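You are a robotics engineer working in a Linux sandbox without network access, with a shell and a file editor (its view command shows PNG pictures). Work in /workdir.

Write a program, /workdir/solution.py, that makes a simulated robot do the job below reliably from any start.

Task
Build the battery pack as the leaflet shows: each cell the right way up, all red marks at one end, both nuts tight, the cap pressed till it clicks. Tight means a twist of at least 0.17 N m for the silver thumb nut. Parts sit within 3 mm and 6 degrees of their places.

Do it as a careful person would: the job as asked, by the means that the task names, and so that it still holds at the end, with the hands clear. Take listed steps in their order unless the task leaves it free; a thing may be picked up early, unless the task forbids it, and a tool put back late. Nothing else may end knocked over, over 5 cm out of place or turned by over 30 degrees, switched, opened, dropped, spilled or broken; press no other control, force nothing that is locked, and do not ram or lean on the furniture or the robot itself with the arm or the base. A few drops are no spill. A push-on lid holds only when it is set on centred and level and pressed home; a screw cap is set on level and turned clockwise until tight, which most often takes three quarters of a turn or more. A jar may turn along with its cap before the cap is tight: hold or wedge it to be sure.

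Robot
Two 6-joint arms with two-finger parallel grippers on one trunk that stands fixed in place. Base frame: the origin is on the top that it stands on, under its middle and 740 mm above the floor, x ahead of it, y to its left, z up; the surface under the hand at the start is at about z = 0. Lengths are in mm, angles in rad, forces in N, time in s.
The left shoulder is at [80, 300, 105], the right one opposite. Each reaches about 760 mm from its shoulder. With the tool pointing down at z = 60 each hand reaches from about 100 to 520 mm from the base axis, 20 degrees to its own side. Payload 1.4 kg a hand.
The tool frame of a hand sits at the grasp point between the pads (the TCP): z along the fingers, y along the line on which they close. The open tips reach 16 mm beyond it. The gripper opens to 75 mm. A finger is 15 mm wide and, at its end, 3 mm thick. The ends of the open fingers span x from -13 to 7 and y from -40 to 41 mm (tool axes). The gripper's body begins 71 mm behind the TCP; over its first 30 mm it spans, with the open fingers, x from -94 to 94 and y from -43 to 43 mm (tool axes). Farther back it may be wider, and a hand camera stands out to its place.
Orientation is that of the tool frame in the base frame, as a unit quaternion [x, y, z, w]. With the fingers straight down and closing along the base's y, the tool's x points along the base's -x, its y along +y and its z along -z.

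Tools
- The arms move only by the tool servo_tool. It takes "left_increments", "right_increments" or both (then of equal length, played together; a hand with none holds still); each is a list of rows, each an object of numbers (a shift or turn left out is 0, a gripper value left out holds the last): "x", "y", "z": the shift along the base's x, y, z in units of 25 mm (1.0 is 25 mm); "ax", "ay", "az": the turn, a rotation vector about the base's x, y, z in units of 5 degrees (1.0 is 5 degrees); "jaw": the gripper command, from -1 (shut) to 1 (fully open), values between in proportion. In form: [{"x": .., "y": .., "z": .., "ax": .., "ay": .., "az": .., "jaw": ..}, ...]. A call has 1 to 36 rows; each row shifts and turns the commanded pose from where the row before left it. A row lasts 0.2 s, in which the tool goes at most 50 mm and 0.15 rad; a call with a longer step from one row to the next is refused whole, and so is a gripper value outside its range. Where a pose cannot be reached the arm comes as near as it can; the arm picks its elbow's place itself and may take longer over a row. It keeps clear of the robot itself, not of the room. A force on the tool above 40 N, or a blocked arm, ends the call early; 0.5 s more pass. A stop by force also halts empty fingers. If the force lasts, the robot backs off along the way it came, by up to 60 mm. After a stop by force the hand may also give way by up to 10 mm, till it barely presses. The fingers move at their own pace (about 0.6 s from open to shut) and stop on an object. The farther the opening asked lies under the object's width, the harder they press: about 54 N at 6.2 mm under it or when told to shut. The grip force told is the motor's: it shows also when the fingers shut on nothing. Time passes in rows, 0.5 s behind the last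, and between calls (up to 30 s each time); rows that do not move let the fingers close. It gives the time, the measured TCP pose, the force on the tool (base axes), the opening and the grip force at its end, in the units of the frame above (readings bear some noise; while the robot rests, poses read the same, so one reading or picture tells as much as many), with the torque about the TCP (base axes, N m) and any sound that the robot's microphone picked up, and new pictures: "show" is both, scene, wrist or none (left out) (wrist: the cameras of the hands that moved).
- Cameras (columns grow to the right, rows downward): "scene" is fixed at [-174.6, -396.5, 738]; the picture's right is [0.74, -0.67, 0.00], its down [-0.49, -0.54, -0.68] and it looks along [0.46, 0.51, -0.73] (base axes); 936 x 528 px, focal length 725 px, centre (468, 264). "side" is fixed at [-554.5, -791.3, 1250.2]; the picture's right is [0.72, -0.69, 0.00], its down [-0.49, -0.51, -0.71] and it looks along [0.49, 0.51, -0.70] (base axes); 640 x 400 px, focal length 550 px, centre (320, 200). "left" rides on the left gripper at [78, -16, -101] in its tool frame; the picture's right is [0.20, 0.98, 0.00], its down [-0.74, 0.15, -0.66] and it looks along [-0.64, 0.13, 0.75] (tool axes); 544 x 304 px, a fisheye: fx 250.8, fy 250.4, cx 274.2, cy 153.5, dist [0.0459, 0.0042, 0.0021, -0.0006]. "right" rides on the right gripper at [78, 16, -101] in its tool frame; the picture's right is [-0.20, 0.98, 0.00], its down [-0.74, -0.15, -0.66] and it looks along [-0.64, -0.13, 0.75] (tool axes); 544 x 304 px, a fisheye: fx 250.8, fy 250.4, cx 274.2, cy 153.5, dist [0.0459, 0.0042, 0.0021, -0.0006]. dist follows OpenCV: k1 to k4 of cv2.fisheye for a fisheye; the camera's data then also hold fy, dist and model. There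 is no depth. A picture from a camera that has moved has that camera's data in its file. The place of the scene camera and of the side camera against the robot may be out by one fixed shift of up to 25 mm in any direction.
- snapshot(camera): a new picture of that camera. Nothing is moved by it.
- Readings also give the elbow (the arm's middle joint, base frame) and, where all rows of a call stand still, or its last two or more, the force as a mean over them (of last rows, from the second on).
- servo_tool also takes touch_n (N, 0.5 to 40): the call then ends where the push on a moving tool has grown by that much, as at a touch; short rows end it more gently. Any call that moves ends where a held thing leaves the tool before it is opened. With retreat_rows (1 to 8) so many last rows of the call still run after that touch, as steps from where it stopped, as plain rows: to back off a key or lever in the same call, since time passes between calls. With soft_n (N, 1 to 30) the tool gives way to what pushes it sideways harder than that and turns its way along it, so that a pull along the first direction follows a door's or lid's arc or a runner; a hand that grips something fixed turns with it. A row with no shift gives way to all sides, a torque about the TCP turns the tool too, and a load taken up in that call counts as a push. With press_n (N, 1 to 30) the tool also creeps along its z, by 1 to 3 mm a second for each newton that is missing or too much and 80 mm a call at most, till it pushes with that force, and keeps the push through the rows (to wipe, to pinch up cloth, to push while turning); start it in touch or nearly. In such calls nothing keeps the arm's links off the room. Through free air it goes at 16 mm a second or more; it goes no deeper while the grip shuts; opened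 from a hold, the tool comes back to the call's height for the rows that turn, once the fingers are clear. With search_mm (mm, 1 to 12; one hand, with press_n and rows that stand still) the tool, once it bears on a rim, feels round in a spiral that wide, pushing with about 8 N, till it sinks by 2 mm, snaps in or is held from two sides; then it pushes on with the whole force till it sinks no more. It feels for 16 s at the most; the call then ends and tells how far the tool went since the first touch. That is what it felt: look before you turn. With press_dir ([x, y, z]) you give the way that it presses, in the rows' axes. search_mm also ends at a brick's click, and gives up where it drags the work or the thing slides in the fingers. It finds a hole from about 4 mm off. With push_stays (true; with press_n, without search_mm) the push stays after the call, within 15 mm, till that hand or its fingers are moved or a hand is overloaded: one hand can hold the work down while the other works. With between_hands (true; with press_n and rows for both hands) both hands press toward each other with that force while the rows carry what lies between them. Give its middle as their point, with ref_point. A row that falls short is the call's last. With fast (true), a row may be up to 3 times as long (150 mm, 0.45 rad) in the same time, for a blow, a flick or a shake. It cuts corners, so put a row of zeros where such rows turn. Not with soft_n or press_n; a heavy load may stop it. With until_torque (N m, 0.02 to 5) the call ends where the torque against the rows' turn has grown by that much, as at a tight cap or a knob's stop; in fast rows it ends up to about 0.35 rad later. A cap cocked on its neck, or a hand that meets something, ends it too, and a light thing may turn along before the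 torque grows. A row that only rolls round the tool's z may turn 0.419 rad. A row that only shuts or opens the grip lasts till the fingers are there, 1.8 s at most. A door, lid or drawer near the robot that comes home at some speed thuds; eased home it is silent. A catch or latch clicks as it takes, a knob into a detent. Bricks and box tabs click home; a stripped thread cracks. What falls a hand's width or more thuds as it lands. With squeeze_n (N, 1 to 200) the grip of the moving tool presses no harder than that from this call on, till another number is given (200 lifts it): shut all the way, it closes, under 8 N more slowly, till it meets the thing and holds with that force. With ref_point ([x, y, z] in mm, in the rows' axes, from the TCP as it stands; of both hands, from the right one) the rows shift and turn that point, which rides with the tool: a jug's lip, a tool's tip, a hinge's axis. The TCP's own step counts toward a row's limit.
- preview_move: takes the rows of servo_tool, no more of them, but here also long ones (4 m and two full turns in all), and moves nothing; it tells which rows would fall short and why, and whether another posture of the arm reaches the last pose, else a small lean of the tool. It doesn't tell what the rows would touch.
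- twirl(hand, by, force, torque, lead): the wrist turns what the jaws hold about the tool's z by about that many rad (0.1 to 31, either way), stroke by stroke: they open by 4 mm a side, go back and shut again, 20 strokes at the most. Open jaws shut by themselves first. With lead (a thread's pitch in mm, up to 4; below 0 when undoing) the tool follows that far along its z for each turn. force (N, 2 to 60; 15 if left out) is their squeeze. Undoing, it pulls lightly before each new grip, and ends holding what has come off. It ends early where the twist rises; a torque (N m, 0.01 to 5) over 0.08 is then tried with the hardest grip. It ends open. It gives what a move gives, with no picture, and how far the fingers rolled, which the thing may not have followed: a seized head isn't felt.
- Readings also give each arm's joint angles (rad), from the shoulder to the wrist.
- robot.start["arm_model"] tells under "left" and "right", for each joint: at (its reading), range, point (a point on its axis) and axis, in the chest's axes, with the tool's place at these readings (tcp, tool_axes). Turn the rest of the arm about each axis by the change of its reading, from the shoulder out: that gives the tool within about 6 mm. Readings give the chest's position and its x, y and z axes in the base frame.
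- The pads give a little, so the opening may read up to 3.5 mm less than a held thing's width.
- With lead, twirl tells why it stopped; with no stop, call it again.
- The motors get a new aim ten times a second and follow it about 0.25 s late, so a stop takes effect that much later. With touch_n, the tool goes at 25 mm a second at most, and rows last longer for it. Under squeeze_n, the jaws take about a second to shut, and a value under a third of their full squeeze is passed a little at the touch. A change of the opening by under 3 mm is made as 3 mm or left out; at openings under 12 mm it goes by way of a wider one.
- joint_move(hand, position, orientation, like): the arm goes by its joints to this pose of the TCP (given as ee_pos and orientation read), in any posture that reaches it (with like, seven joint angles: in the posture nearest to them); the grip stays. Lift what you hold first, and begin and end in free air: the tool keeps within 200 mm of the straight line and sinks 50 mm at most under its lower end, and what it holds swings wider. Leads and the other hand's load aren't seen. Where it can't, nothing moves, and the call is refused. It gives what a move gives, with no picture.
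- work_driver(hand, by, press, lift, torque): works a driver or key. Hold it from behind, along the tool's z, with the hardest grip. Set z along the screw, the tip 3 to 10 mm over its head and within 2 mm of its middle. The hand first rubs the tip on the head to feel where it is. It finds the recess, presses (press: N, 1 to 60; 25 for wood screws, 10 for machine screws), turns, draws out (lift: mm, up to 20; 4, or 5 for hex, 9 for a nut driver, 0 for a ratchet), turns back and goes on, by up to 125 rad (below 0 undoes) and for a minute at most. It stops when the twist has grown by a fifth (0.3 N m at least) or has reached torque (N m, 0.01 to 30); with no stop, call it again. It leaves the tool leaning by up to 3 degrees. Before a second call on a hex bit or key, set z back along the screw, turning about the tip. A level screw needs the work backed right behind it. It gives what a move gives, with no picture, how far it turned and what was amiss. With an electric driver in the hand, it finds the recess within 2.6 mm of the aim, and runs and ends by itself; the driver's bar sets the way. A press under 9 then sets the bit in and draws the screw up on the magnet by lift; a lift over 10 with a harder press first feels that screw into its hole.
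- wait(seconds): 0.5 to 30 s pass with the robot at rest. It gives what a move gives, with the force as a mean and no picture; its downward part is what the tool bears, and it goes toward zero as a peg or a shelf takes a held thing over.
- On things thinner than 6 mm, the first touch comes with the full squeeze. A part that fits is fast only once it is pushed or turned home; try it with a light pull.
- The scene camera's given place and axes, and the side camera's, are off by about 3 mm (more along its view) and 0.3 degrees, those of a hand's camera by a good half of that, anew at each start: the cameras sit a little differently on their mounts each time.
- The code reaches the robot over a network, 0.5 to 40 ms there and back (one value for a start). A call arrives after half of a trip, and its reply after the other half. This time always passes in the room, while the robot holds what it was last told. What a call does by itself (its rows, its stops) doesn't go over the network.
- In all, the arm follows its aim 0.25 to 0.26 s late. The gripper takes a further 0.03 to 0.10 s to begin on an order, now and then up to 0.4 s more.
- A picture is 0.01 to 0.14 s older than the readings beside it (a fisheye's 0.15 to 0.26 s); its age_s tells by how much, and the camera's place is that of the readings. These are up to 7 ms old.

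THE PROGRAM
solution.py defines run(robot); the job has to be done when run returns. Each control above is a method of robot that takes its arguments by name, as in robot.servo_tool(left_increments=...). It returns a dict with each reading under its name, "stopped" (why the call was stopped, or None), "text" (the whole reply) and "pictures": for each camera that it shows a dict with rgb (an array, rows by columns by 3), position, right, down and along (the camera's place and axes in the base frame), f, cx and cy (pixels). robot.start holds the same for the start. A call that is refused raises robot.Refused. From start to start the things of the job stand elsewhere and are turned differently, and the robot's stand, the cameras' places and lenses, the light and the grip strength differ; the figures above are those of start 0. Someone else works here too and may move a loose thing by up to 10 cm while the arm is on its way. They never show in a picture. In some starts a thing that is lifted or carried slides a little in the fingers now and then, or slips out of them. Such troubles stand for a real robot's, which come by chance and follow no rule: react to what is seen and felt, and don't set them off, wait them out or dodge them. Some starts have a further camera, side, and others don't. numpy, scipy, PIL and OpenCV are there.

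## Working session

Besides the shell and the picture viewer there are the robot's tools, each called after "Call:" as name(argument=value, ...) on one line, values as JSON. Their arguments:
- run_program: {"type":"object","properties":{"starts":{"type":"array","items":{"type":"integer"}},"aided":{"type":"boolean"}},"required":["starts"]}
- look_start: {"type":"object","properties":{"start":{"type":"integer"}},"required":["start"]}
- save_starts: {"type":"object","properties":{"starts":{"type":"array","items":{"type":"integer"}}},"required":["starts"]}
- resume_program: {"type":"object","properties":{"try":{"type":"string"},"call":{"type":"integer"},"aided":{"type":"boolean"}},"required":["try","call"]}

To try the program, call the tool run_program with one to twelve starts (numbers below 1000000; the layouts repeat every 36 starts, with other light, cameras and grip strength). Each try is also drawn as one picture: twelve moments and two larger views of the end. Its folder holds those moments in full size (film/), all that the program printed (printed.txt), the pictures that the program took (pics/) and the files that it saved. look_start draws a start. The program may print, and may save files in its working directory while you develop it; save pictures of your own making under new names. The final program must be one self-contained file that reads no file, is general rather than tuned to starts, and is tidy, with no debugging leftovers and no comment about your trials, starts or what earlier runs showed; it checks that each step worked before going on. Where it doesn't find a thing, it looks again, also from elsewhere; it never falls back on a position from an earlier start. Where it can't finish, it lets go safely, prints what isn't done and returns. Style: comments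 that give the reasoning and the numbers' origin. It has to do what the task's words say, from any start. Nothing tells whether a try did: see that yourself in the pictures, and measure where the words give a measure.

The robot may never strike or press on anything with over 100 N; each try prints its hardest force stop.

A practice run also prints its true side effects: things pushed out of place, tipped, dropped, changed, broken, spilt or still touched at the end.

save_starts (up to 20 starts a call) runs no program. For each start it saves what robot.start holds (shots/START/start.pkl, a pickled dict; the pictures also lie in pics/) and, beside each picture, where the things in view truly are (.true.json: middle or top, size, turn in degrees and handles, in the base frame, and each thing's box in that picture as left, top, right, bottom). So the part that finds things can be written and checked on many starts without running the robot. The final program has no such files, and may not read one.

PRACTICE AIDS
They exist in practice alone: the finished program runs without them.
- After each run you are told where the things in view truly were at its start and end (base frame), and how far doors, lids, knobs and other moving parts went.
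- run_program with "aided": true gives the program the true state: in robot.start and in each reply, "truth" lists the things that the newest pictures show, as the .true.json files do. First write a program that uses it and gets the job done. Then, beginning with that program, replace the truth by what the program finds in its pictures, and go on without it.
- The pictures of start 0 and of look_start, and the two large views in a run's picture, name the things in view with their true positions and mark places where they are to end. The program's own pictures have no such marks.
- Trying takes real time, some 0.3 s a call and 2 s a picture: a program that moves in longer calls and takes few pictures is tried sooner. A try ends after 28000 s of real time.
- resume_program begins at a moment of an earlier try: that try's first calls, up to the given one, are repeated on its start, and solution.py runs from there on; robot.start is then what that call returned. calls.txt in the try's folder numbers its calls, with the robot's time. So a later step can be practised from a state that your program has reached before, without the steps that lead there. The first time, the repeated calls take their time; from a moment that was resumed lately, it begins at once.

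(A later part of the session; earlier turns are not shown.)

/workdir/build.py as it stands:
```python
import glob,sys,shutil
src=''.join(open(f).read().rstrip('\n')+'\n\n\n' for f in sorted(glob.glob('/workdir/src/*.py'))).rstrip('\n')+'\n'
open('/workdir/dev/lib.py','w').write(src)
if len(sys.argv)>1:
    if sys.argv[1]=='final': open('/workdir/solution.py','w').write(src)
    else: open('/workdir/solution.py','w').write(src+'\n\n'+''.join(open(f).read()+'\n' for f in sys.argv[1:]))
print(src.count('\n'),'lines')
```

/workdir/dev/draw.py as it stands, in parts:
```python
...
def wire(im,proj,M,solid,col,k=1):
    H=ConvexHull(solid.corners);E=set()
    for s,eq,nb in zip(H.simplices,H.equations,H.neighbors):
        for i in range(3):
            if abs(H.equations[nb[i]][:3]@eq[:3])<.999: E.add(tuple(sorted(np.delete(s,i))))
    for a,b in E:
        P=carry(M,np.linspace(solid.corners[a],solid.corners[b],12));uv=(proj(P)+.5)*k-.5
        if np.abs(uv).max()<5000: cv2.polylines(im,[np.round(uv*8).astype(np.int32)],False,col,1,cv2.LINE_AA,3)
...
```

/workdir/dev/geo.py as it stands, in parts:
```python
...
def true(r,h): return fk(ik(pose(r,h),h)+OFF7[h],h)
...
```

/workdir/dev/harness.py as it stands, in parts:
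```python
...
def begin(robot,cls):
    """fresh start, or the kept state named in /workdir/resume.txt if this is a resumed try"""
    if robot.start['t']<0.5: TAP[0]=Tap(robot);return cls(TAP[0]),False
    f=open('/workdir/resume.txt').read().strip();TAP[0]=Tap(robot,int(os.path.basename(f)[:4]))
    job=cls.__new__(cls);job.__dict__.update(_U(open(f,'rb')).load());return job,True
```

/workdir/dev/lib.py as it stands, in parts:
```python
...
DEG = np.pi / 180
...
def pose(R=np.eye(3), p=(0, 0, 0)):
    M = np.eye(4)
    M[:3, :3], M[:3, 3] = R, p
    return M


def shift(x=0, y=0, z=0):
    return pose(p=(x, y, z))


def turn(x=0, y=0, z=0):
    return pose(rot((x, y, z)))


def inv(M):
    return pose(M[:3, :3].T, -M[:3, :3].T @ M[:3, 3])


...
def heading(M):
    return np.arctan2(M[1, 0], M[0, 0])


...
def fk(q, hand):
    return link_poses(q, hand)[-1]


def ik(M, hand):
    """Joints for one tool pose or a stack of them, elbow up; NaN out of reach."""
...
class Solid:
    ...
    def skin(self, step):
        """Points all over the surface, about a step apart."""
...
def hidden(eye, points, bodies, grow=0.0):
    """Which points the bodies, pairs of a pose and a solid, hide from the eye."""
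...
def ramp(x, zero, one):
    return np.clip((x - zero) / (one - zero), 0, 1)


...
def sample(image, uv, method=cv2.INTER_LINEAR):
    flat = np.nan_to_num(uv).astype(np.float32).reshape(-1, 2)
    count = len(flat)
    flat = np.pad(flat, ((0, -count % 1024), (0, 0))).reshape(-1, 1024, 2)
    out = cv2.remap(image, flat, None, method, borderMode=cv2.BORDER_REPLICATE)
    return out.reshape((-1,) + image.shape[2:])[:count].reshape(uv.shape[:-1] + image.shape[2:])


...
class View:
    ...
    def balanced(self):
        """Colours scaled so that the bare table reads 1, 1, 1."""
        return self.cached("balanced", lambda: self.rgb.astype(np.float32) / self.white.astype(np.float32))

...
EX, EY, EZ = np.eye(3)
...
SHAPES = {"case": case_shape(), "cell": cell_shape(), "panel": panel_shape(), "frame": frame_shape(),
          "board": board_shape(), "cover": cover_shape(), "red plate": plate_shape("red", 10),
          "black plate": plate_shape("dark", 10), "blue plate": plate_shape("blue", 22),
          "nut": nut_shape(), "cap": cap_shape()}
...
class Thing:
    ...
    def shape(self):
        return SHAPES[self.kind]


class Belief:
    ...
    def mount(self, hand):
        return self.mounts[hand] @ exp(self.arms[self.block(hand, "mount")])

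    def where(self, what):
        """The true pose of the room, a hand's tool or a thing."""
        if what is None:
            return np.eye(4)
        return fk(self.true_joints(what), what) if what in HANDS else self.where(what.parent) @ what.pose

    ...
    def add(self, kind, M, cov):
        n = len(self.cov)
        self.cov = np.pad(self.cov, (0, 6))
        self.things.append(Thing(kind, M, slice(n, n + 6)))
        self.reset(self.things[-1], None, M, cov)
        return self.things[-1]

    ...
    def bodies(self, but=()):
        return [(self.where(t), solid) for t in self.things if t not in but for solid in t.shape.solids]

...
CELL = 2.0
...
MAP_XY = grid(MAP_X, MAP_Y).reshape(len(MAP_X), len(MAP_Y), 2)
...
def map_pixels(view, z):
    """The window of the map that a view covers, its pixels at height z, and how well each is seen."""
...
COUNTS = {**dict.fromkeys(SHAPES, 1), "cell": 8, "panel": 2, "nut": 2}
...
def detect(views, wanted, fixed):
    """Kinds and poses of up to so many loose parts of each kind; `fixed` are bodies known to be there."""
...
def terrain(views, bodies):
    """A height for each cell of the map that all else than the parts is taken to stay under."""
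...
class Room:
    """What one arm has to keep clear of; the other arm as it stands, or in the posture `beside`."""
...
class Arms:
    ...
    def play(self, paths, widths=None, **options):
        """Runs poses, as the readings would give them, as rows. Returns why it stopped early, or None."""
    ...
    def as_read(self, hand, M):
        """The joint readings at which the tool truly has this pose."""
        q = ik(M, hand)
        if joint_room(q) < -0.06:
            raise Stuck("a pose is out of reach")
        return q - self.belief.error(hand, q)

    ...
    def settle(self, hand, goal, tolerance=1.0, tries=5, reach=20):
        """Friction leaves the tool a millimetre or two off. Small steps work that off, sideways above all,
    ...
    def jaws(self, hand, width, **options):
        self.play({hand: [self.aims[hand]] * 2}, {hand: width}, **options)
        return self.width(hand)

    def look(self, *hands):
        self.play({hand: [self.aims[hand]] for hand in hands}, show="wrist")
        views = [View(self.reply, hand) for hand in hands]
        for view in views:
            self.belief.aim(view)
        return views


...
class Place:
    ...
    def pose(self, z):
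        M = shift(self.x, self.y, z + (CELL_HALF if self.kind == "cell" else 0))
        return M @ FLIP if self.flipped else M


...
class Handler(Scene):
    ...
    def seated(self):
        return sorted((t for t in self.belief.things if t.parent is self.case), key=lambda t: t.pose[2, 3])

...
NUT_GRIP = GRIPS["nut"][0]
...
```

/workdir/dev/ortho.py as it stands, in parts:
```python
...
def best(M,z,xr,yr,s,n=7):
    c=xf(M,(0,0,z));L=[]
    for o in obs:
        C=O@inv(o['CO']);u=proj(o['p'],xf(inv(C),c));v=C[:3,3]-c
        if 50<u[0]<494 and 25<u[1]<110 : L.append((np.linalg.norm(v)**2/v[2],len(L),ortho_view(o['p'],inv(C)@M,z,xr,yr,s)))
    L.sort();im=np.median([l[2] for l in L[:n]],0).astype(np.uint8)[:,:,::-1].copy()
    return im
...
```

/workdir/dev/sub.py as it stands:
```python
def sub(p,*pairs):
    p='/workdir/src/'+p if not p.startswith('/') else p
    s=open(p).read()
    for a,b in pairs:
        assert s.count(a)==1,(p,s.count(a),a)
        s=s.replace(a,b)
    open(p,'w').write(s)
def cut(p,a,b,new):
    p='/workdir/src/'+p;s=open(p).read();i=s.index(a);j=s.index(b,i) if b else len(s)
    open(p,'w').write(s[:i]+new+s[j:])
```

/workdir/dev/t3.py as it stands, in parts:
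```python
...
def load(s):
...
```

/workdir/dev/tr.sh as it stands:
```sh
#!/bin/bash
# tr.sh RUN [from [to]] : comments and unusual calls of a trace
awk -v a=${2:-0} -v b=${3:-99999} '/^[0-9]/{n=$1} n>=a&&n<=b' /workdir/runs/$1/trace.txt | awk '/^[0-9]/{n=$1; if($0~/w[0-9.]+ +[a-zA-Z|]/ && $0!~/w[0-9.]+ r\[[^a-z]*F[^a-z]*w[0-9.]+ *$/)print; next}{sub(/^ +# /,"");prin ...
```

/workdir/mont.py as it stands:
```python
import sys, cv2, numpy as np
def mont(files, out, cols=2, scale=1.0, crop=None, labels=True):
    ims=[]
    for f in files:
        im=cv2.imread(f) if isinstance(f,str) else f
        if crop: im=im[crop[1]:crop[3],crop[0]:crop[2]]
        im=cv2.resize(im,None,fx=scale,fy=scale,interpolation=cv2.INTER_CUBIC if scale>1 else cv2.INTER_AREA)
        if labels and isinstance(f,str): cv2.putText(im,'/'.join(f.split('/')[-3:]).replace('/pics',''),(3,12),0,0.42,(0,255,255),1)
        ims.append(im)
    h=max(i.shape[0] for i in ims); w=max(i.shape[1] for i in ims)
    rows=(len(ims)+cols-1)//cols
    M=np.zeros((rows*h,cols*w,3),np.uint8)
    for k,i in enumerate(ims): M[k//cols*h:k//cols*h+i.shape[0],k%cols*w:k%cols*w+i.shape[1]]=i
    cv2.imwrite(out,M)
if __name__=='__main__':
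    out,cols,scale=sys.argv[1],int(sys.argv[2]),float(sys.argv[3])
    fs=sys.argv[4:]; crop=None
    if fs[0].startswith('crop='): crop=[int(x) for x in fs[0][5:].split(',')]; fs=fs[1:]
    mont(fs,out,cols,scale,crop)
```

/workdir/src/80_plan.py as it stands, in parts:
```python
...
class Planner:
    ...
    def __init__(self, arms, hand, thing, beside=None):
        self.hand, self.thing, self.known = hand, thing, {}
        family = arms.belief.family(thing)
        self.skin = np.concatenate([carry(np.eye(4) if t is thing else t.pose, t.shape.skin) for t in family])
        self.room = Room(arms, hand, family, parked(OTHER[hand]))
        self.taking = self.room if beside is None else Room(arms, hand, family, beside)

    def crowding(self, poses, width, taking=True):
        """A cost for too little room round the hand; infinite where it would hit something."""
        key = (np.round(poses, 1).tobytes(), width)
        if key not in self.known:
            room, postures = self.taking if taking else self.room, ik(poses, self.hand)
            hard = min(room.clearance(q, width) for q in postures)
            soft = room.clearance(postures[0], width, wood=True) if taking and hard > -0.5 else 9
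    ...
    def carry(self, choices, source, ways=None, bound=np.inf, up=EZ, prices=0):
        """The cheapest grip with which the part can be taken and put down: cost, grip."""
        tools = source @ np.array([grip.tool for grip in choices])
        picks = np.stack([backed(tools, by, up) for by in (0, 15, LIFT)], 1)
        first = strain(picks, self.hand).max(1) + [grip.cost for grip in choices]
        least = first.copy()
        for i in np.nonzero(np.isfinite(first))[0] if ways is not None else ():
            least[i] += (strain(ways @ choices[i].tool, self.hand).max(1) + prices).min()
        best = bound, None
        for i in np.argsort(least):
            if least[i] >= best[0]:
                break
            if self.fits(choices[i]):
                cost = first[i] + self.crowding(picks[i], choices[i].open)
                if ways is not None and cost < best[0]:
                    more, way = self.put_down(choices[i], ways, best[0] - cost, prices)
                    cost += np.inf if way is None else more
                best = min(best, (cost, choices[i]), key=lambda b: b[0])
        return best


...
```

View /workdir/v/c.png

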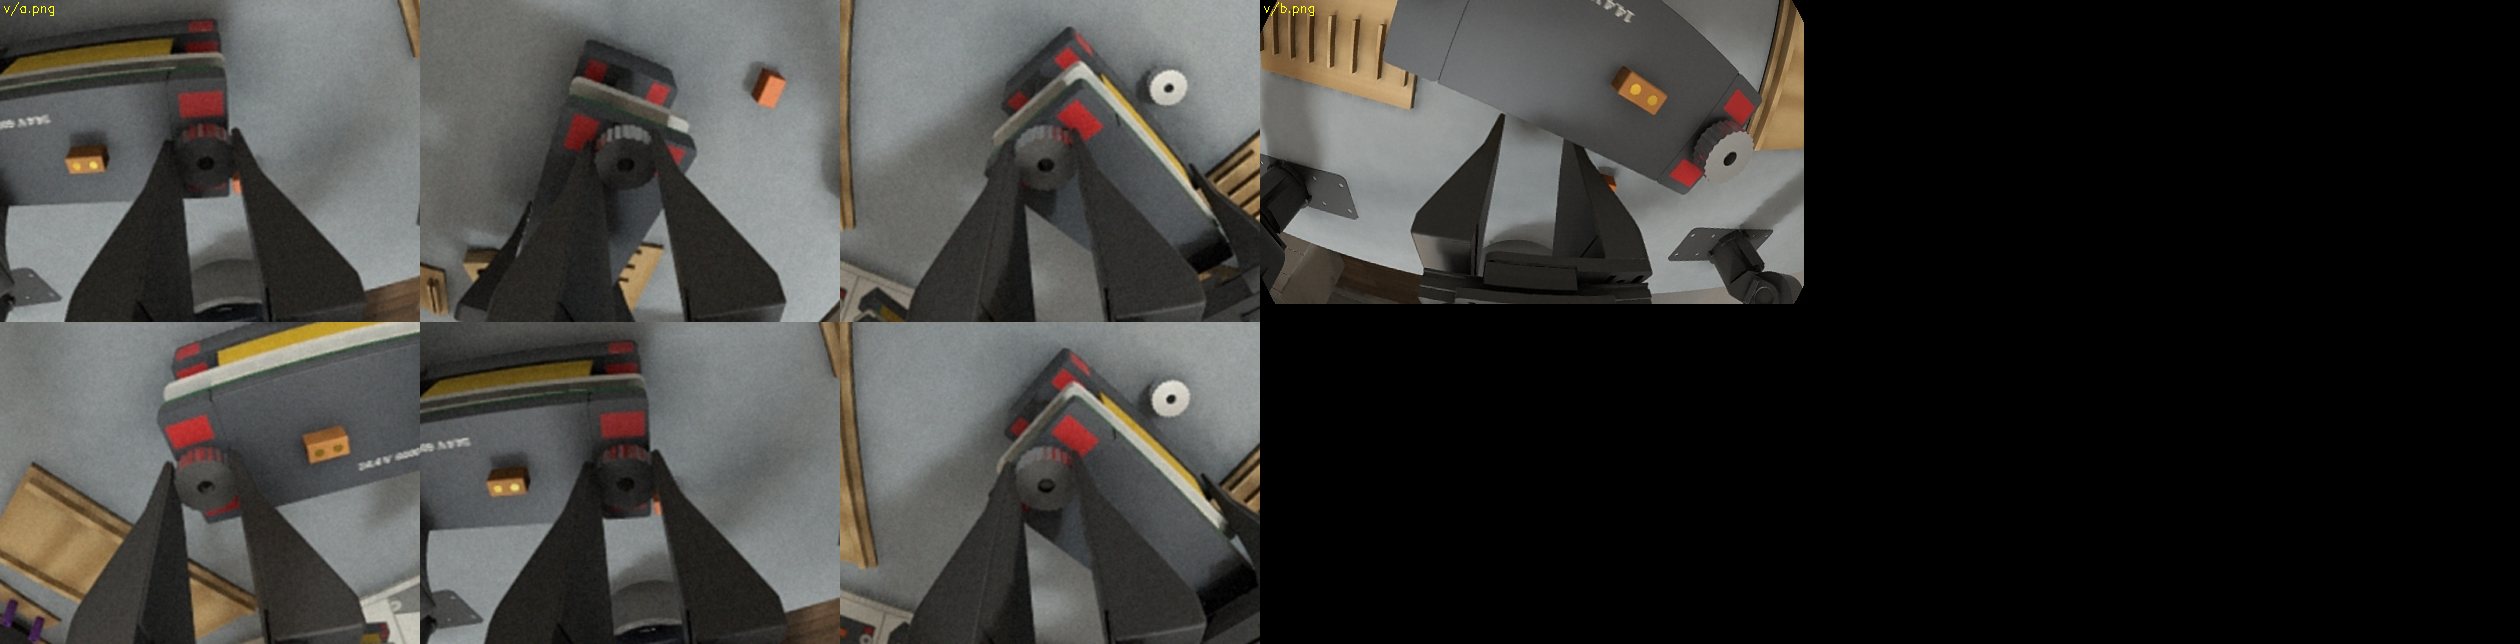

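```bash
cd /workdir && ./py - <<'E'
from sub import *
sub('80_plan.py',('''        self.taking = self.room if beside is None else Room(arms, hand, family, beside)
''','''        self.taking = self.room if beside is None else Room(arms, hand, family, beside)
        self.mount, self.blockers = arms.belief.mount(hand), arms.belief.bodies(but=family)

    def blindness(self, poses, source):
        """A cost for other parts that would hide the thing from the hand's camera."""
        points = carry(source, self.skin[::len(self.skin) // 30 + 1]) + 2 * EZ
        return 8 * ramp(np.mean([hidden((M @ self.mount)[:3, 3], points, self.blockers) for M in poses]), 0.3, 0.8)
'''),('''                cost = first[i] + self.crowding(picks[i], choices[i].open)
''','''                cost = first[i] + self.blindness(picks[i, 1:], source)
                cost += self.crowding(picks[i], choices[i].open) if cost < best[0] else 0
'''))
E
python3 build.py dev/harness.py dev/x4.py
```

```text
2006 lines
```

Call:
resume_program(try="033_start1", call=647)

```text
start 1: the program ran to its end; ended at 1523 s after 181 calls; force stops 0; side effects: none; picture: runs/035_start1/film.png
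truly, at the start (base frame, mm): cell case middle [349.0, 21.0, 51.0], turned -170.0 degrees; teal cell middle [226.0, 343.0, 33.0], turned -61.0 degrees; teal cell middle [335.0, 249.0, 39.0], turned -79.0 degrees; teal cell middle [244.0, 260.0, 15.0], turned -97.0 degrees; teal cell middle [239.0, 216.0, 15.0], turned -97.0 degrees; teal cell middle [344.0, 205.0, 39.0], turned -79.0 degrees; teal cell middle [353.0, 161.0, 39.0], turned -79.0 degrees; teal cell middle [232.0, 169.0, 15.0], turned -97.0 degrees; teal cell middle [227.0, 126.0, 15.0], turned -97.0 degrees; yellow side panel middle [434.0, 235.0, 31.0], turned -102.0 degrees; yellow side panel middle [473.0, 227.0, 31.0], turned -102.0 degrees; white cell frame middle [221.0, -210.0, 16.0], turned -47.0 degrees; red contact plate middle [346.0, -87.0, 6.0], turned 131.0 degrees; blue bridge plate middle [124.0, 6.0, 6.0], turned -178.0 degrees; black contact plate middle [480.0, -4.0, 6.0], turned 71.0 degrees; green balance board middle [350.0, -221.0, 18.0], turned -77.0 degrees
truly, at the end (base frame, mm): cell case middle [255.0, 11.0, 51.0], turned 74.0 degrees; yellow side panel middle [231.0, 18.0, 37.0], turned 74.0 degrees; white cell frame middle [254.0, 11.0, 68.0], turned -106.0 degrees; green balance board middle [255.0, 11.0, 84.0], turned 74.0 degrees; grey pack cover middle [254.0, 11.0, 93.0], turned 74.0 degrees; silver thumb nut middle [271.0, 68.0, 99.0], turned 113.0 degrees; silver thumb nut middle [239.0, -47.0, 99.0], turned 144.0 degrees; orange socket cap middle [251.0, -1.0, 100.0], turned -106.0 degrees; purple standoff middle [270.0, -368.0, 21.0], turned -90.0 degrees; purple standoff middle [230.0, -368.0, 21.0], turned -90.0 degrees; purple standoff middle [310.0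, -368.0, 21.0], turned -90.0 degrees; purple standoff middle [350.0, -368.0, 21.0], turned -90.0 degrees; peg board middle [290.0, -368.0, 8.0], turned -90.0 degrees; cell rest middle [235.0, 193.0, 6.0], turned -97.0 degrees; grey deck plate middle [255.0, -482.0, 26.0], turned -90.0 degrees; top plate middle [350.0, -482.0, 21.0], turned -90.0 degrees
True
True
[-0.54 -1.16  7.32 -0.01  0.01 -0.  ] [0.8, -1.2, 2.8] [] ['stopped', 'text', 't', 'chest position', 'chest axes', 'pictures']
[-0.43 -1.05  6.91 -0.01  0.01 -0.  ] [-0.1, -1.8, 3.5] [] ['stopped', 'text', 't', 'chest position', 'chest axes', 'pictures']
[-0.65 -1.18  6.61 -0.01  0.01 -0.  ] [1.6, -2.4, 6.3] [] ['stopped', 'text', 't', 'chest position', 'chest axes', 'pictures']
[-0.57 -1.13  6.66 -0.01  0.01 -0.  ] [1.5, -2.4, 7.9] [] ['stopped', 'text', 't', 'chest position', 'chest axes', 'pictures']
[-0.69 -1.2   6.34 -0.02  0.02 -0.  ] [0.6, -1.4, 8.9] [] ['stopped', 'text', 't', 'chest position', 'chest axes', 'pictures']
[-0.83 -1.35  6.13 -0.02  0.02 -0.  ] [1.5, -2.7, 9.5] [] ['stopped', 'text', 't', 'chest position', 'chest axes', 'pictures']
[-1.96 -0.96 -0.81 -0.01  0.02  0.  ] [0.6, -1.0, 6.1] [] ['stopped', 'text', 't', 'chest position', 'chest axes', 'pictures']
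[-1.96 -1.09 -1.13 -0.01  0.02  0.  ] [0.9, -1.4, 7.8] [] ['stopped', 'text', 't', 'chest position', 'chest axes', 'pictures']
[-1.8  -0.52 -2.28 -0.01  0.03  0.  ] [0.2, -2.3, 7.8] ['heard: snap'] ['stopped', 'text', 't', 'chest position', 'chest axes', 'heard', 'pictures']
[-1.8  -0.69 -2.35 -0.02  0.03  0.  ] [1.1, -3.1, 11.7] [] ['stopped', 'text', 't', 'chest position', 'chest axes', 'pictures']
[-1.89 -0.64 -2.49 -0.02  0.03  0.  ] [0.8, -2.6, 11.1] [] ['stopped', 'text', 't', 'chest position', 'chest axes', 'pictures']
[-1.85 -0.61 -2.79 -0.02  0.03  0.  ] [0.0, -2.5, 11.6] [] ['stopped', 'text', 't', 'chest position', 'chest axes', 'pictures']
[-1.91 -0.71 -2.9  -0.02  0.03  0.  ] [0.3, -3.2, 12.5] [] ['stopped', 'text', 't', 'chest position', 'chest axes', 'pictures']
[-2.09 -0.75 -2.89 -0.03  0.04  0.  ] [0.8, -2.6, 13.7] [] ['stopped', 'text', 't', 'chest position', 'chest axes', 'pictures']
[-1.99 -0.84 -2.92 -0.03  0.04  0.  ] [0.9, -2.3, 15.6] [] ['stopped', 'text', 't', 'chest position', 'chest axes', 'pictures']
[-2.03 -0.88 -3.11 -0.03  0.04  0.  ] [0.6, -2.0, 16.4] [] ['stopped', 'text', 't', 'chest position', 'chest axes', 'pictures']
```

```bash
cd /workdir && dev/tr.sh 035_start1 | cut -c1-200 | grep -v "fit.* ok" ; grep -n "heard" runs/035_start1/trace.txt | cut -c1-250; grep -h heard runs/*/trace.txt | sed 's/.*heard/heard/' | sort | uniq -c
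```

```text
 plan nut left 0.64 0 pitch 24 [-5.  0. 21.]
654 grip miss [ 0.9 -0.  -0.7]
655 width 22.9 of 23.5
661 fit3 r cover q0.38 n29 BAD d[-0.1,0.0,-0.0] [0.1,0.0,-0.1] sd[1.9,1.9,1.4]
663 fit5 r cover q0.34 n29 BAD d[0.0,0.0,0.2] [0.1,-0.0,0.1] sd[0.9,0.9,1.0]
665 grip miss [-0.6 -0.  -0.8]
666 hold 57.4
668 fit8 l case q0.00 n0 BAD d[0.0,0.0,0.0] [0.0,0.0,0.0] sd[1.2,1.2,0.8]
672 fit11 l case q0.00 n0 BAD d[0.0,0.0,0.0] [0.0,0.0,0.0] sd[1.1,1.1,0.6]
672 hover [-0.1 -0.6 -1. ]
673 lower 99 [ 0.5 -0.  -0.4]
676 fit14 l case q0.00 n0 BAD d[0.0,0.0,0.0] [0.0,0.0,0.0] sd[1.1,1.0,0.7]
676 seated True [ 0.7 -0.1  0.2] [-0.2  2.  -0. ]
676 span 192 408
678 fit17 l case q0.00 n0 BAD d[0.0,0.0,0.0] [0.0,0.0,0.0] sd[0.9,0.9,0.7]
683 stroke 216 None [-0.03,0.14,0.06] 99.1
690 stroke 216 None [-0.17,0.03,0.1] 98.5
696 stroke 215 None [-0.23,-0.04,0.05] 97.9
701 stroke 215 None [-0.19,0.01,0.02] 97.3
706 stroke 216 None [-0.27,-0.05,0.03] 96.7
713 stroke 216 None [0.06,0.01,0.1] 96.1
719 stroke 216 None [-0.09,0.09,0.07] 95.5
725 stroke 216 None [-0.13,0.16,0.1] 94.9
735 stroke 215 None [0.0,0.1,0.07] 94.3
745 stroke 214 None [-0.03,0.0,0.32] 93.7
752 t1364.5 screw>sweep n36 {'until_torque': 0.3} l[268.6,59.1,114.3] F[0,0,2] w23.6 stopped in row 8 (left hand): the torque grew by the amount asked; the commanded pose
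752 stroke 13 stopped in row 8 (left hand): the torque grew by the amount asked; the commanded pose is now the measured one [-0.08,-0.01,0.03] 93.1
753 t1365.7 screw>sweep n36 {'until_torque': 0.3} l[268.8,58.9,114.2] F[1,-1,1] w23.6 stopped in row 3 (left hand): the torque grew by the amount asked; the commanded pos
753 stroke 2 stopped in row 3 (left hand): the torque grew by the amount asked; the commanded pose is now the measured one [-0.16,0.01,0.04] 93.1
756 nut [60.  -0.1 93.1] True
762 fit22 l cover q0.44 n28 BAD d[0.4,0.4,-1.0] [0.2,-0.0,0.1] sd[1.8,2.0,1.1]
764 fit24 l cover q0.33 n34 BAD d[-0.0,0.2,-0.3] [0.1,0.0,-0.1] sd[0.9,1.0,0.8]
766 grip miss [-0.1 -0.4 -0.2]
767 hold 57.4
767 span 300 532
775 stroke 231 None [-0.08,0.09,0.09] 94.1
783 t1462.6 screw>sweep n30 {'until_torque': 0.3} r[230.1,-39.0,116.0] F[0,0,0] w22.3 stopped in row 13 (right hand): the torque grew by the amount asked; the commanded p
783 stroke 187 stopped in row 13 (right hand): the torque grew by the amount asked; the commanded pose is now the measured one [0.04,0.02,0.09] 93.4
784 t1463.5 screw>sweep n20 {'until_torque': 0.3} r[229.9,-39.2,115.9] F[-1,-2,-1] w22.3 stopped in row 3 (right hand): the torque grew by the amount asked; the commanded
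784 stroke 0 stopped in row 3 (right hand): the torque grew by the amount asked; the commanded pose is now the measured one [0.05,0.0,-0.04] 93.4
787 nut [-60.   -0.1  93.1] True
791 plan cap left 0.83 0 pitch 8 [ 4. -0. 21.]
798 grip miss [-0.  -0.1  0.6]
799 width 12.3 of 13
803 fit36 l case q0.00 n0 BAD d[0.0,0.0,0.0] [0.0,0.0,0.0] sd[0.6,0.4,0.5]
806 fit39 l case q0.00 n0 BAD d[0.0,0.0,0.0] [0.0,0.0,0.0] sd[0.6,0.4,0.4]
807 hover [ 0.3  0.  -0.1]
808 lower 100 [-0.1 -1.1  0.4]
817 t1511.3  n2  l[245.2,-5.8,111.9] F[0,-2,8] w12.3  heard: snap
828 fit42 l case q0.00 n0 BAD d[0.0,0.0,0.0] [0.0,0.0,0.0] sd[0.8,0.4,0.5]
828 seated True [-0.1 -0.4 -0.7] [-0.9 -1.8  0.6]
245:817 t1511.3  n2  l[245.2, -5.8, 111.9] F[0, -2, 8] w12.3  heard: snap
      1 heard: snap
```

View /workdir/runs/035_start1/film.png

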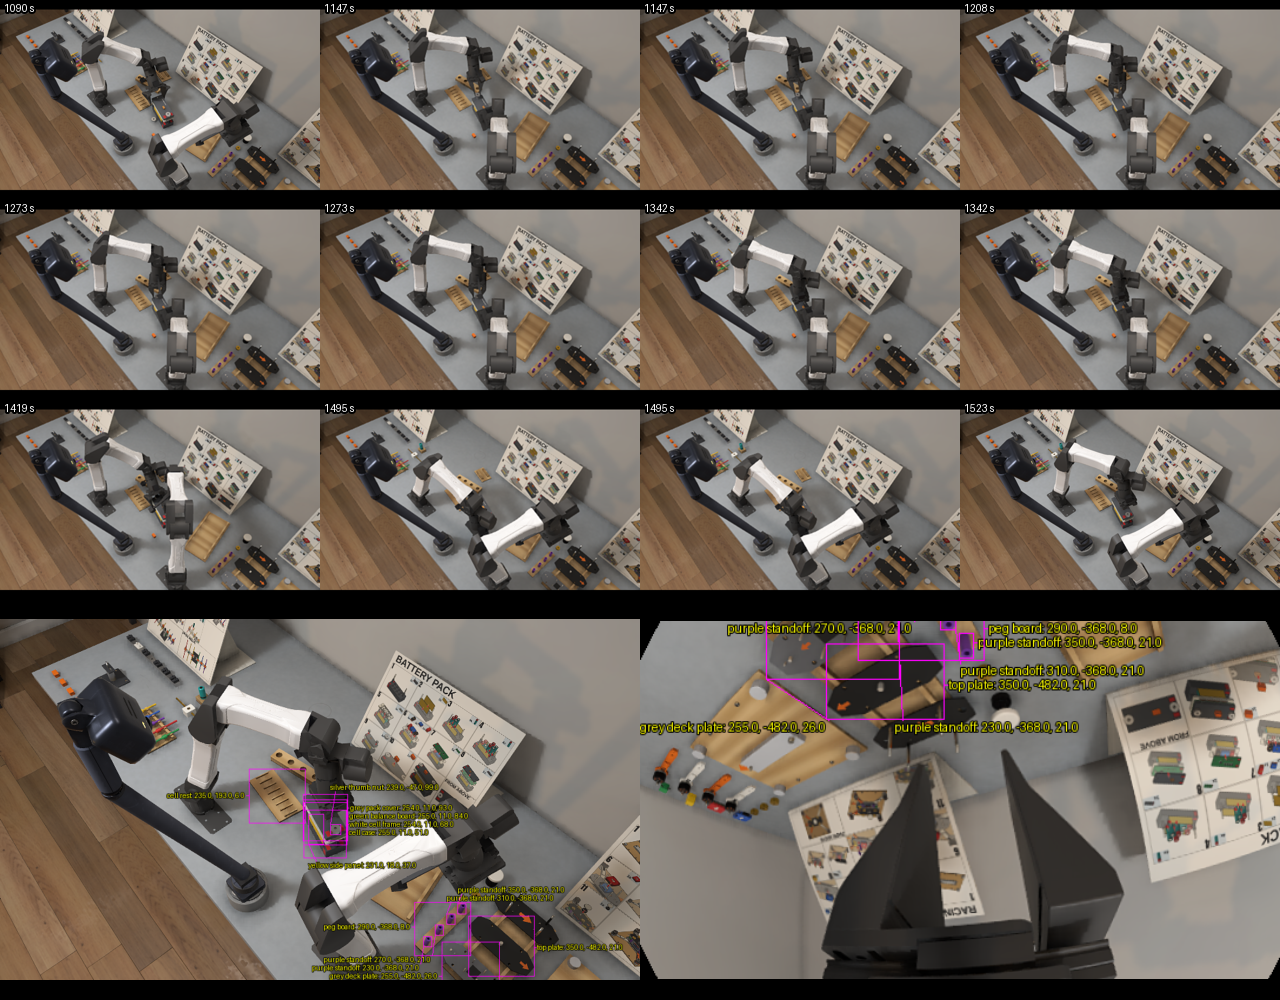

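```bash
cd /workdir; ls runs/035_start1/keep | tail -6; cat > dev/x5.py <<'E'
def extra(job): return [l for l in job.reply['text'].split('\n') if not l.startswith(('left','right','chest','t:')) and 'picture' not in l]
def run(robot):
    job,res=begin(robot,Fastener);b=job.belief;hand='right'
    nut=[t for t in job.seated() if t.kind=='nut' and t.pose[0,3]<0][0]
    def tool(a):
        x,y,z=b.where(nut)[:3,3];return shift(x,y,z)@turn(z=a)@NUT_GRIP.tool
    def now(): return heading(b.where(hand)@inv(NUT_GRIP.tool))
    def sweep(a0,a1,step=.13,**k):
        return job.play({hand:[fk(job.as_read(hand,tool(x)),hand) for x in np.linspace(a0,a1,int(abs(a1-a0)/step)+2)[1:]]},**k)
    a=now();sweep(a,a+1.6);a+=1.6;job.settle(hand,tool(a),1,4,0);job.jaws(hand,0)
    def rep(tag):
        r=job.reply;e=extra(job);lag=(ik(job.aims[hand],hand)-b.joints[hand])[5]/DEG;job.look(hand)
        print(tag,round(now()/DEG,1),'lag',round(lag,1),r[hand+'_moment'],r[hand+'_gripper_width'],*e,[(t['centre'][2],t['yaw']) for t in job.reply['truth'] if 'nut' in t['name'] and t['centre'][1]<0 and t['centre'][2]>50 or 'case' in t['name']])
    rep('grip')
    for k in range(22):
        d=(2 if k<10 else 4)*DEG;sweep(a,a-d,.02);a-=d;rep(round(a/DEG))
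E
python3 build.py dev/harness.py dev/x5.py; echo /workdir/runs/035_start1/keep/0785_stroke.pkl > resume.txt
```

```text
0767_holding.pkl
0776_stroke.pkl
0785_stroke.pkl
0791_done.pkl
0807_hover.pkl
0808_cap.pkl
2006 lines
```

Call:
resume_program(try="035_start1", call=785, aided=true)

```text
start 1: the program ran to its end; ended at 1512 s after 48 calls; force stops 0; side effects: bp case is still touched; bp nut1 is still touched; picture: runs/036_start1/film.png
truly, at the start (base frame, mm): cell case middle [349.0, 21.0, 51.0], turned -170.0 degrees; teal cell middle [226.0, 343.0, 33.0], turned -61.0 degrees; teal cell middle [335.0, 249.0, 39.0], turned -79.0 degrees; teal cell middle [244.0, 260.0, 15.0], turned -97.0 degrees; teal cell middle [239.0, 216.0, 15.0], turned -97.0 degrees; teal cell middle [344.0, 205.0, 39.0], turned -79.0 degrees; teal cell middle [353.0, 161.0, 39.0], turned -79.0 degrees; teal cell middle [232.0, 169.0, 15.0], turned -97.0 degrees; teal cell middle [227.0, 126.0, 15.0], turned -97.0 degrees; yellow side panel middle [434.0, 235.0, 31.0], turned -102.0 degrees; yellow side panel middle [473.0, 227.0, 31.0], turned -102.0 degrees; white cell frame middle [221.0, -210.0, 16.0], turned -47.0 degrees; red contact plate middle [346.0, -87.0, 6.0], turned 131.0 degrees; blue bridge plate middle [124.0, 6.0, 6.0], turned -178.0 degrees; black contact plate middle [480.0, -4.0, 6.0], turned 71.0 degrees; green balance board middle [350.0, -221.0, 18.0], turned -77.0 degrees
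truly, at the end (base frame, mm): cell case middle [253.0, 11.0, 52.0], turned 73.0 degrees; teal cell middle [252.0, 48.0, 37.0], turned -72.0 degrees; teal cell middle [275.0, 41.0, 37.0], turned -21.0 degrees; yellow side panel middle [229.0, 19.0, 37.0], turned 73.0 degrees; yellow side panel middle [279.0, 3.0, 38.0], turned 73.0 degrees; white cell frame middle [253.0, 10.0, 68.0], turned -107.0 degrees; black contact plate middle [263.0, 44.0, 75.0], turned -107.0 degrees; green balance board middle [253.0, 11.0, 84.0], turned 73.0 degrees; grey pack cover middle [252.0, 11.0, 93.0], turned 73.0 degrees; silver thumb nut middle [270.0, 68.0, 99.0], turned 112.0 degrees; silver thumb nut middle [236.0, -47.0, 99.0], turned 143.0 degrees; orange socket cap middle [146.0, -51.0, 7.0], turned -97.0 degrees; cell rest middle [235.0, 193.0, 6.0], turned -97.0 degrees; cell stand middle [339.0, 227.0, 9.0], turned -79.0 degrees; lid rest middle [350.0, -221.0, 8.0], turned -77.0 degrees; panel stand middle [452.0, 231.0, 9.0], turned -102.0 degrees
grip 76.3 lag -0.3 [-0.01, 0.08, -0.01] 22.2 [(51.0, 75.0), (99.0, 144.0)]
74 75.9 lag 1.6 [0.12, -0.04, 0.31] 22.2 [(51.0, 75.0), (99.0, 144.0)]
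72 74.9 lag 2.4 [0.13, -0.11, 0.46] 22.3 [(51.0, 74.0), (99.0, 144.0)]
70 74.2 lag 3.5 [0.03, -0.14, 0.58] 22.3 [(51.0, 74.0), (99.0, 144.0)]
68 73.0 lag 4.2 [0.01, -0.17, 0.72] 22.3 [(51.0, 74.0), (99.0, 143.0)]
66 71.3 lag 4.4 [0.03, -0.18, 0.81] 22.6 [(52.0, 74.0), (99.0, 143.0)]
64 68.7 lag 3.8 [0.02, -0.14, 0.81] 22.9 [(52.0, 74.0), (99.0, 143.0)]
62 66.9 lag 4.0 [-0.03, -0.15, 0.77] 23.1 [(52.0, 74.0), (99.0, 143.0)]
60 64.5 lag 3.6 [-0.01, -0.19, 0.67] 23.4 [(52.0, 74.0), (99.0, 143.0)]
58 61.9 lag 3.2 [-0.14, -0.09, 0.67] 23.6 [(52.0, 74.0), (99.0, 143.0)]
56 59.5 lag 2.8 [-0.03, -0.06, 0.55] 23.6 [(52.0, 74.0), (99.0, 143.0)]
52 55.3 lag 2.7 [-0.06, -0.09, 0.5] 23.8 [(52.0, 74.0), (99.0, 143.0)]
48 50.3 lag 1.9 [-0.08, -0.01, 0.33] 23.8 [(52.0, 74.0), (99.0, 143.0)]
44 45.6 lag 1.3 [-0.07, 0.04, 0.25] 23.6 [(52.0, 74.0), (99.0, 143.0)]
40 40.6 lag 0.4 [0.11, 0.08, 0.16] 23.2 [(51.0, 74.0), (99.0, 143.0)]
36 36.1 lag 0.0 [0.03, 0.07, -0.01] 22.6 [(51.0, 74.0), (99.0, 143.0)]
32 32.3 lag 0.4 [0.08, 0.07, -0.03] 22.1 [(51.0, 74.0), (99.0, 144.0)]
28 30.4 lag 2.1 [-0.14, 0.03, 0.43] 22.1 [(51.0, 74.0), (99.0, 143.0)]
24 28.5 lag 3.9 [0.03, -0.12, 0.62] 22.1 [(51.0, 74.0), (99.0, 143.0)]
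20 24.9 lag 4.2 [0.0, -0.08, 0.78] 22.5 [(52.0, 74.0), (99.0, 143.0)]
16 20.6 lag 4.0 [0.12, -0.12, 0.67] 22.9 [(52.0, 74.0), (99.0, 143.0)]
12 15.9 lag 3.4 [-0.18, -0.02, 0.6] 23.2 [(52.0, 73.0), (99.0, 143.0)]
8 11.2 lag 2.6 [0.17, -0.01, 0.55] 23.6 [(52.0, 73.0), (99.0, 143.0)]
```

```bash
cd /workdir; cat dev/t3.py dev/draw.py; ./py - <<'E'
import json,glob,collections
c=collections.defaultdict(set)
for f in glob.glob('shots/*/pics/*.true.json'):
    d=json.load(open(f))
    for t in (d if isinstance(d,list) else d.get('things',[])): c[t['name']].add(f.split('/')[1])
print({k:len(v) for k,v in c.items()})
E
```

```text
import sys;sys.path[:0]=['/workdir/dev','/workdir']
from draw import *;from mont import mont
ims=[]
def load(s):
    lg=pickle.load(open(sorted(glob.glob(f'/workdir/runs/00[79]_start{s}/log.pkl')+glob.glob(f'/workdir/runs/010_start{s}/log.pkl'))[0],'rb'))
    b=Belief(lg[0][1]);views=[View(r,h) for _,r in lg[2:] for h in HANDS]
    for v in views: b.aim(v)
    calibrate(views,b)
    for v in views: v.maps={}
    for h in HANDS: b.white[h]=table_colour([v for v in views if v.hand==h])
    for v in views: v.white=b.white[v.hand]
    return b,views
if __name__=='__main__':
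  for s in map(int,sys.argv[1:]):
    t=time.time();b,views=load(s);found,fits=detect(views,COUNTS,[]);t1=time.time()-t
    H=terrain(views,[(M,x) for k,M,_ in found for x in SHAPES[k].solids]);o=''
    for k in COUNTS:
        q=[f[2] for f in found if f[0]==k];rej=[f[0] for f in fits if f[1]==k and not any(np.linalg.norm(middle(k,f[2])-middle(g[0],g[1]))<40 for g in found)]
        o+=f" {k[:3]} "+(f"{min(q):.2f}" if q else '-')+('' if len(q)==COUNTS[k] else f'[{len(q)}!]')+f"/{max(rej+[0]):.2f}"
    print(s,o.replace('0.','.'),f'{t1:.0f}s {time.time()-t:.0f}s')
    A=np.zeros(MAP_XY.shape[:2]+(3,));W=A[...,0]+1e-6
    for v in views:
        w,uv,seen=map_pixels(v,10);A[w]+=sample(v.balanced(),uv)*seen[...,None]*130;W[w]+=seen
    A=np.clip(A/W[...,None],0,255)[...,::-1].copy()
    for lv,c in((1,(0,200,0)),(30,(0,200,255)),(80,(0,0,255))):
        cv2.drawContours(A,cv2.findContours((H>lv).astype(np.uint8),cv2.RETR_LIST,cv2.CHAIN_APPROX_NONE)[0],-1,c,1)
    for k,M,_ in found: wire(A,lambda P:((P[:,:2]-MAP_XY[0,0])/CELL)[:,::-1],M,SHAPES[k].solids[0],(255,255,0))
    ims.append(A.astype(np.uint8)[::-1,::-1][20:,60:660].copy())
  mont(ims,'/workdir/v/a.png',3,.9)
from lib import *
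def wire(im,proj,M,solid,col,k=1):
    H=ConvexHull(solid.corners);E=set()
    for s,eq,nb in zip(H.simplices,H.equations,H.neighbors):
        for i in range(3):
            if abs(H.equations[nb[i]][:3]@eq[:3])<.999: E.add(tuple(sorted(np.delete(s,i))))
    for a,b in E:
        P=carry(M,np.linspace(solid.corners[a],solid.corners[b],12));uv=(proj(P)+.5)*k-.5
        if np.abs(uv).max()<5000: cv2.polylines(im,[np.round(uv*8).astype(np.int32)],False,col,1,cv2.LINE_AA,3)
COL=[(0,255,255),(0,255,0),(255,100,0),(255,0,255),(0,128,255),(255,255,0),(0,0,255)]
import pickle,json,glob,time
np.set_printoptions(precision=2,suppress=True,linewidth=170)
def truth(s):
    T={}
    for f in glob.glob(f'/workdir/shots/{s%36}/pics/*.true.json'):
        for t in json.load(open(f))['things']: T[(t['name'],tuple(t['centre']))]=t
    return list(T.values())
def showfit(f,i=0,k=3,size=(130,100),label='',raw=0):
    t=f.traces[i];t.lay(f.pose);o=sum(len(x.s) for x in f.traces[:i]);im=cv2.resize(t.view.rgb[...,::-1],None,fx=k,fy=k,interpolation=cv2.INTER_CUBIC)
    for j,(u,n) in enumerate(zip(t.uv,t.normal) if not raw else ()):
        w=f.weight[o+j];cv2.circle(im,tuple(np.round(((u+.5)*k-.5)*8).astype(int).tolist()),8,(0,255,0) if w>.4 else (0,255,255) if w>.15 else (255,0,255),-1,cv2.LINE_AA,3)
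    c=(t.uv.min(0)+t.uv.max(0))/2*k;im=cv2.getRectSubPix(im,(int(size[0]*k),int(size[1]*k)),tuple(map(float,c)))
    cv2.putText(im,f'{label} q{f.quality:.2f} n{f.count}',(3,12),0,.42,(0,255,255));return im
{'cell case': 36, 'teal cell': 36, 'yellow side panel': 36, 'white cell frame': 36, 'red contact plate': 34, 'blue bridge plate': 36, 'black contact plate': 36, 'green balance board': 36, 'grey pack cover': 2}
```

```bash
cd /workdir && cat > dev/t4.py <<'E'
from t3 import *
import lib
for s in map(int,sys.argv[1:]):
    b,views=load(s);found=detect(views,{k:n+(2 if k not in('cell','panel') else 1) for k,n in COUNTS.items()},[]);o=''
    for k,n in COUNTS.items():
        q=[f for f in found if f[0]==k]
        o+=f" {k[:3]} "+(','.join(f"{f[2]:.2f}" for f in q[max(0,n-2 if k=='nut' else n-1):n]) or '-')+('' if len(q)>=n else f'[{len(q)}!]')+''.join(f"/{f[2]:.2f}@{f[1][0,3]:.0f},{f[1][1,3]:.0f}" for f in q[n:n+1])
    print(s,o.replace('0.','.'),flush=True)
    keep_=[f for k,n in COUNTS.items() for f in [g for g in found if g[0]==k][:n]]
    H=terrain(views,[(M,x) for k,M,_ in keep_ for x in SHAPES[k].solids])
    A=np.zeros(MAP_XY.shape[:2]+(3,));W=A[...,0]+1e-6
    for v in views:
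        w,uv,seen=map_pixels(v,10);A[w]+=sample(v.balanced(),uv)*seen[...,None]*130;W[w]+=seen
    A=np.clip(A/W[...,None],0,255)[...,::-1].copy()
    for k,M,_ in keep_: wire(A,lambda P:((P[:,:2]-MAP_XY[0,0])/CELL)[:,::-1],M,SHAPES[k].solids[0],(255,255,0))
    cv2.imwrite(f'/workdir/v/m{s}.png',A.astype(np.uint8)[::-1,::-1][30:,60:660])
E
(./py dev/t4.py 0 1 2 3 4 5 > v/o1.txt 2>&1 &  ./py dev/t4.py 6 7 8 9 10 11 > v/o2.txt 2>&1; wait); cat v/o1.txt v/o2.txt; ./py mont.py v/a.png 3 0.85 $(for i in 0 1 2 3 4 5 6 7 8 9 10 11; do echo v/m$i.png; done)
```

```text
0  cas .90 cel .61 pan .76/.40@429,240 fra .97 boa .65 cov .87 red .58 bla .57 blu .44 nut .85[1!] cap .76/.35@442,-477
1  cas .78 cel .47 pan .72/.47@451,224 fra .85 boa .74 cov .69 red .71 bla .46 blu .52 nut .81,.77 cap .76
2  cas .90 cel .56 pan .78/.47@488,96 fra .91 boa .58 cov .83 red .70 bla -[0!] blu -[0!] nut .85,.83 cap .89/.39@451,-480
3  cas .90 cel .58 pan .91/.45@448,104 fra .93 boa .73 cov .83 red .63 bla .60 blu .44 nut .85,.84 cap .70/.34@455,-567
4  cas .90 cel .57 pan .74/.51@440,168 fra .94 boa .62 cov .76 red .66 bla .65 blu .41 nut .80,.59/.43@198,-137 cap .69/.35@436,-489
5  cas .90 cel .63 pan .81/.42@137,710 fra .99 boa .63 cov .92 red .68 bla .68 blu .45 nut .89,.80 cap .85/.35@438,-493
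6  cas .90 cel .61 pan .75 fra .94 boa .79 cov .87 red .34 bla .58 blu .45 nut .91,.59 cap .60/.35@429,-579
7  cas .90 cel .56 pan .56 fra 1.00 boa .62 cov .81 red .63 bla -[0!] blu -[0!] nut .83,.76/.45@349,-318 cap .62/.38@387,-428
8  cas .90 cel .51 pan .74 fra .97 boa .72 cov .84 red .76 bla .57 blu .43 nut .86[1!] cap .60/.54@328,-624
9  cas .90 cel .57 pan .75/.46@466,97 fra .89 boa .78 cov .85 red .62 bla .56 blu .47 nut .87,.85 cap .78/.33@447,-580
10  cas .89 cel .62 pan .85/.43@475,210 fra .93 boa .61 cov .87 red .70 bla .67 blu .49 nut .82,.49 cap .89/.39@434,-478
11  cas .90 cel .62 pan .90/.52@499,285 fra .98 boa .66 cov .84 red .61 bla .67 blu .46 nut .91,.85 cap .82/.33@437,-390
```

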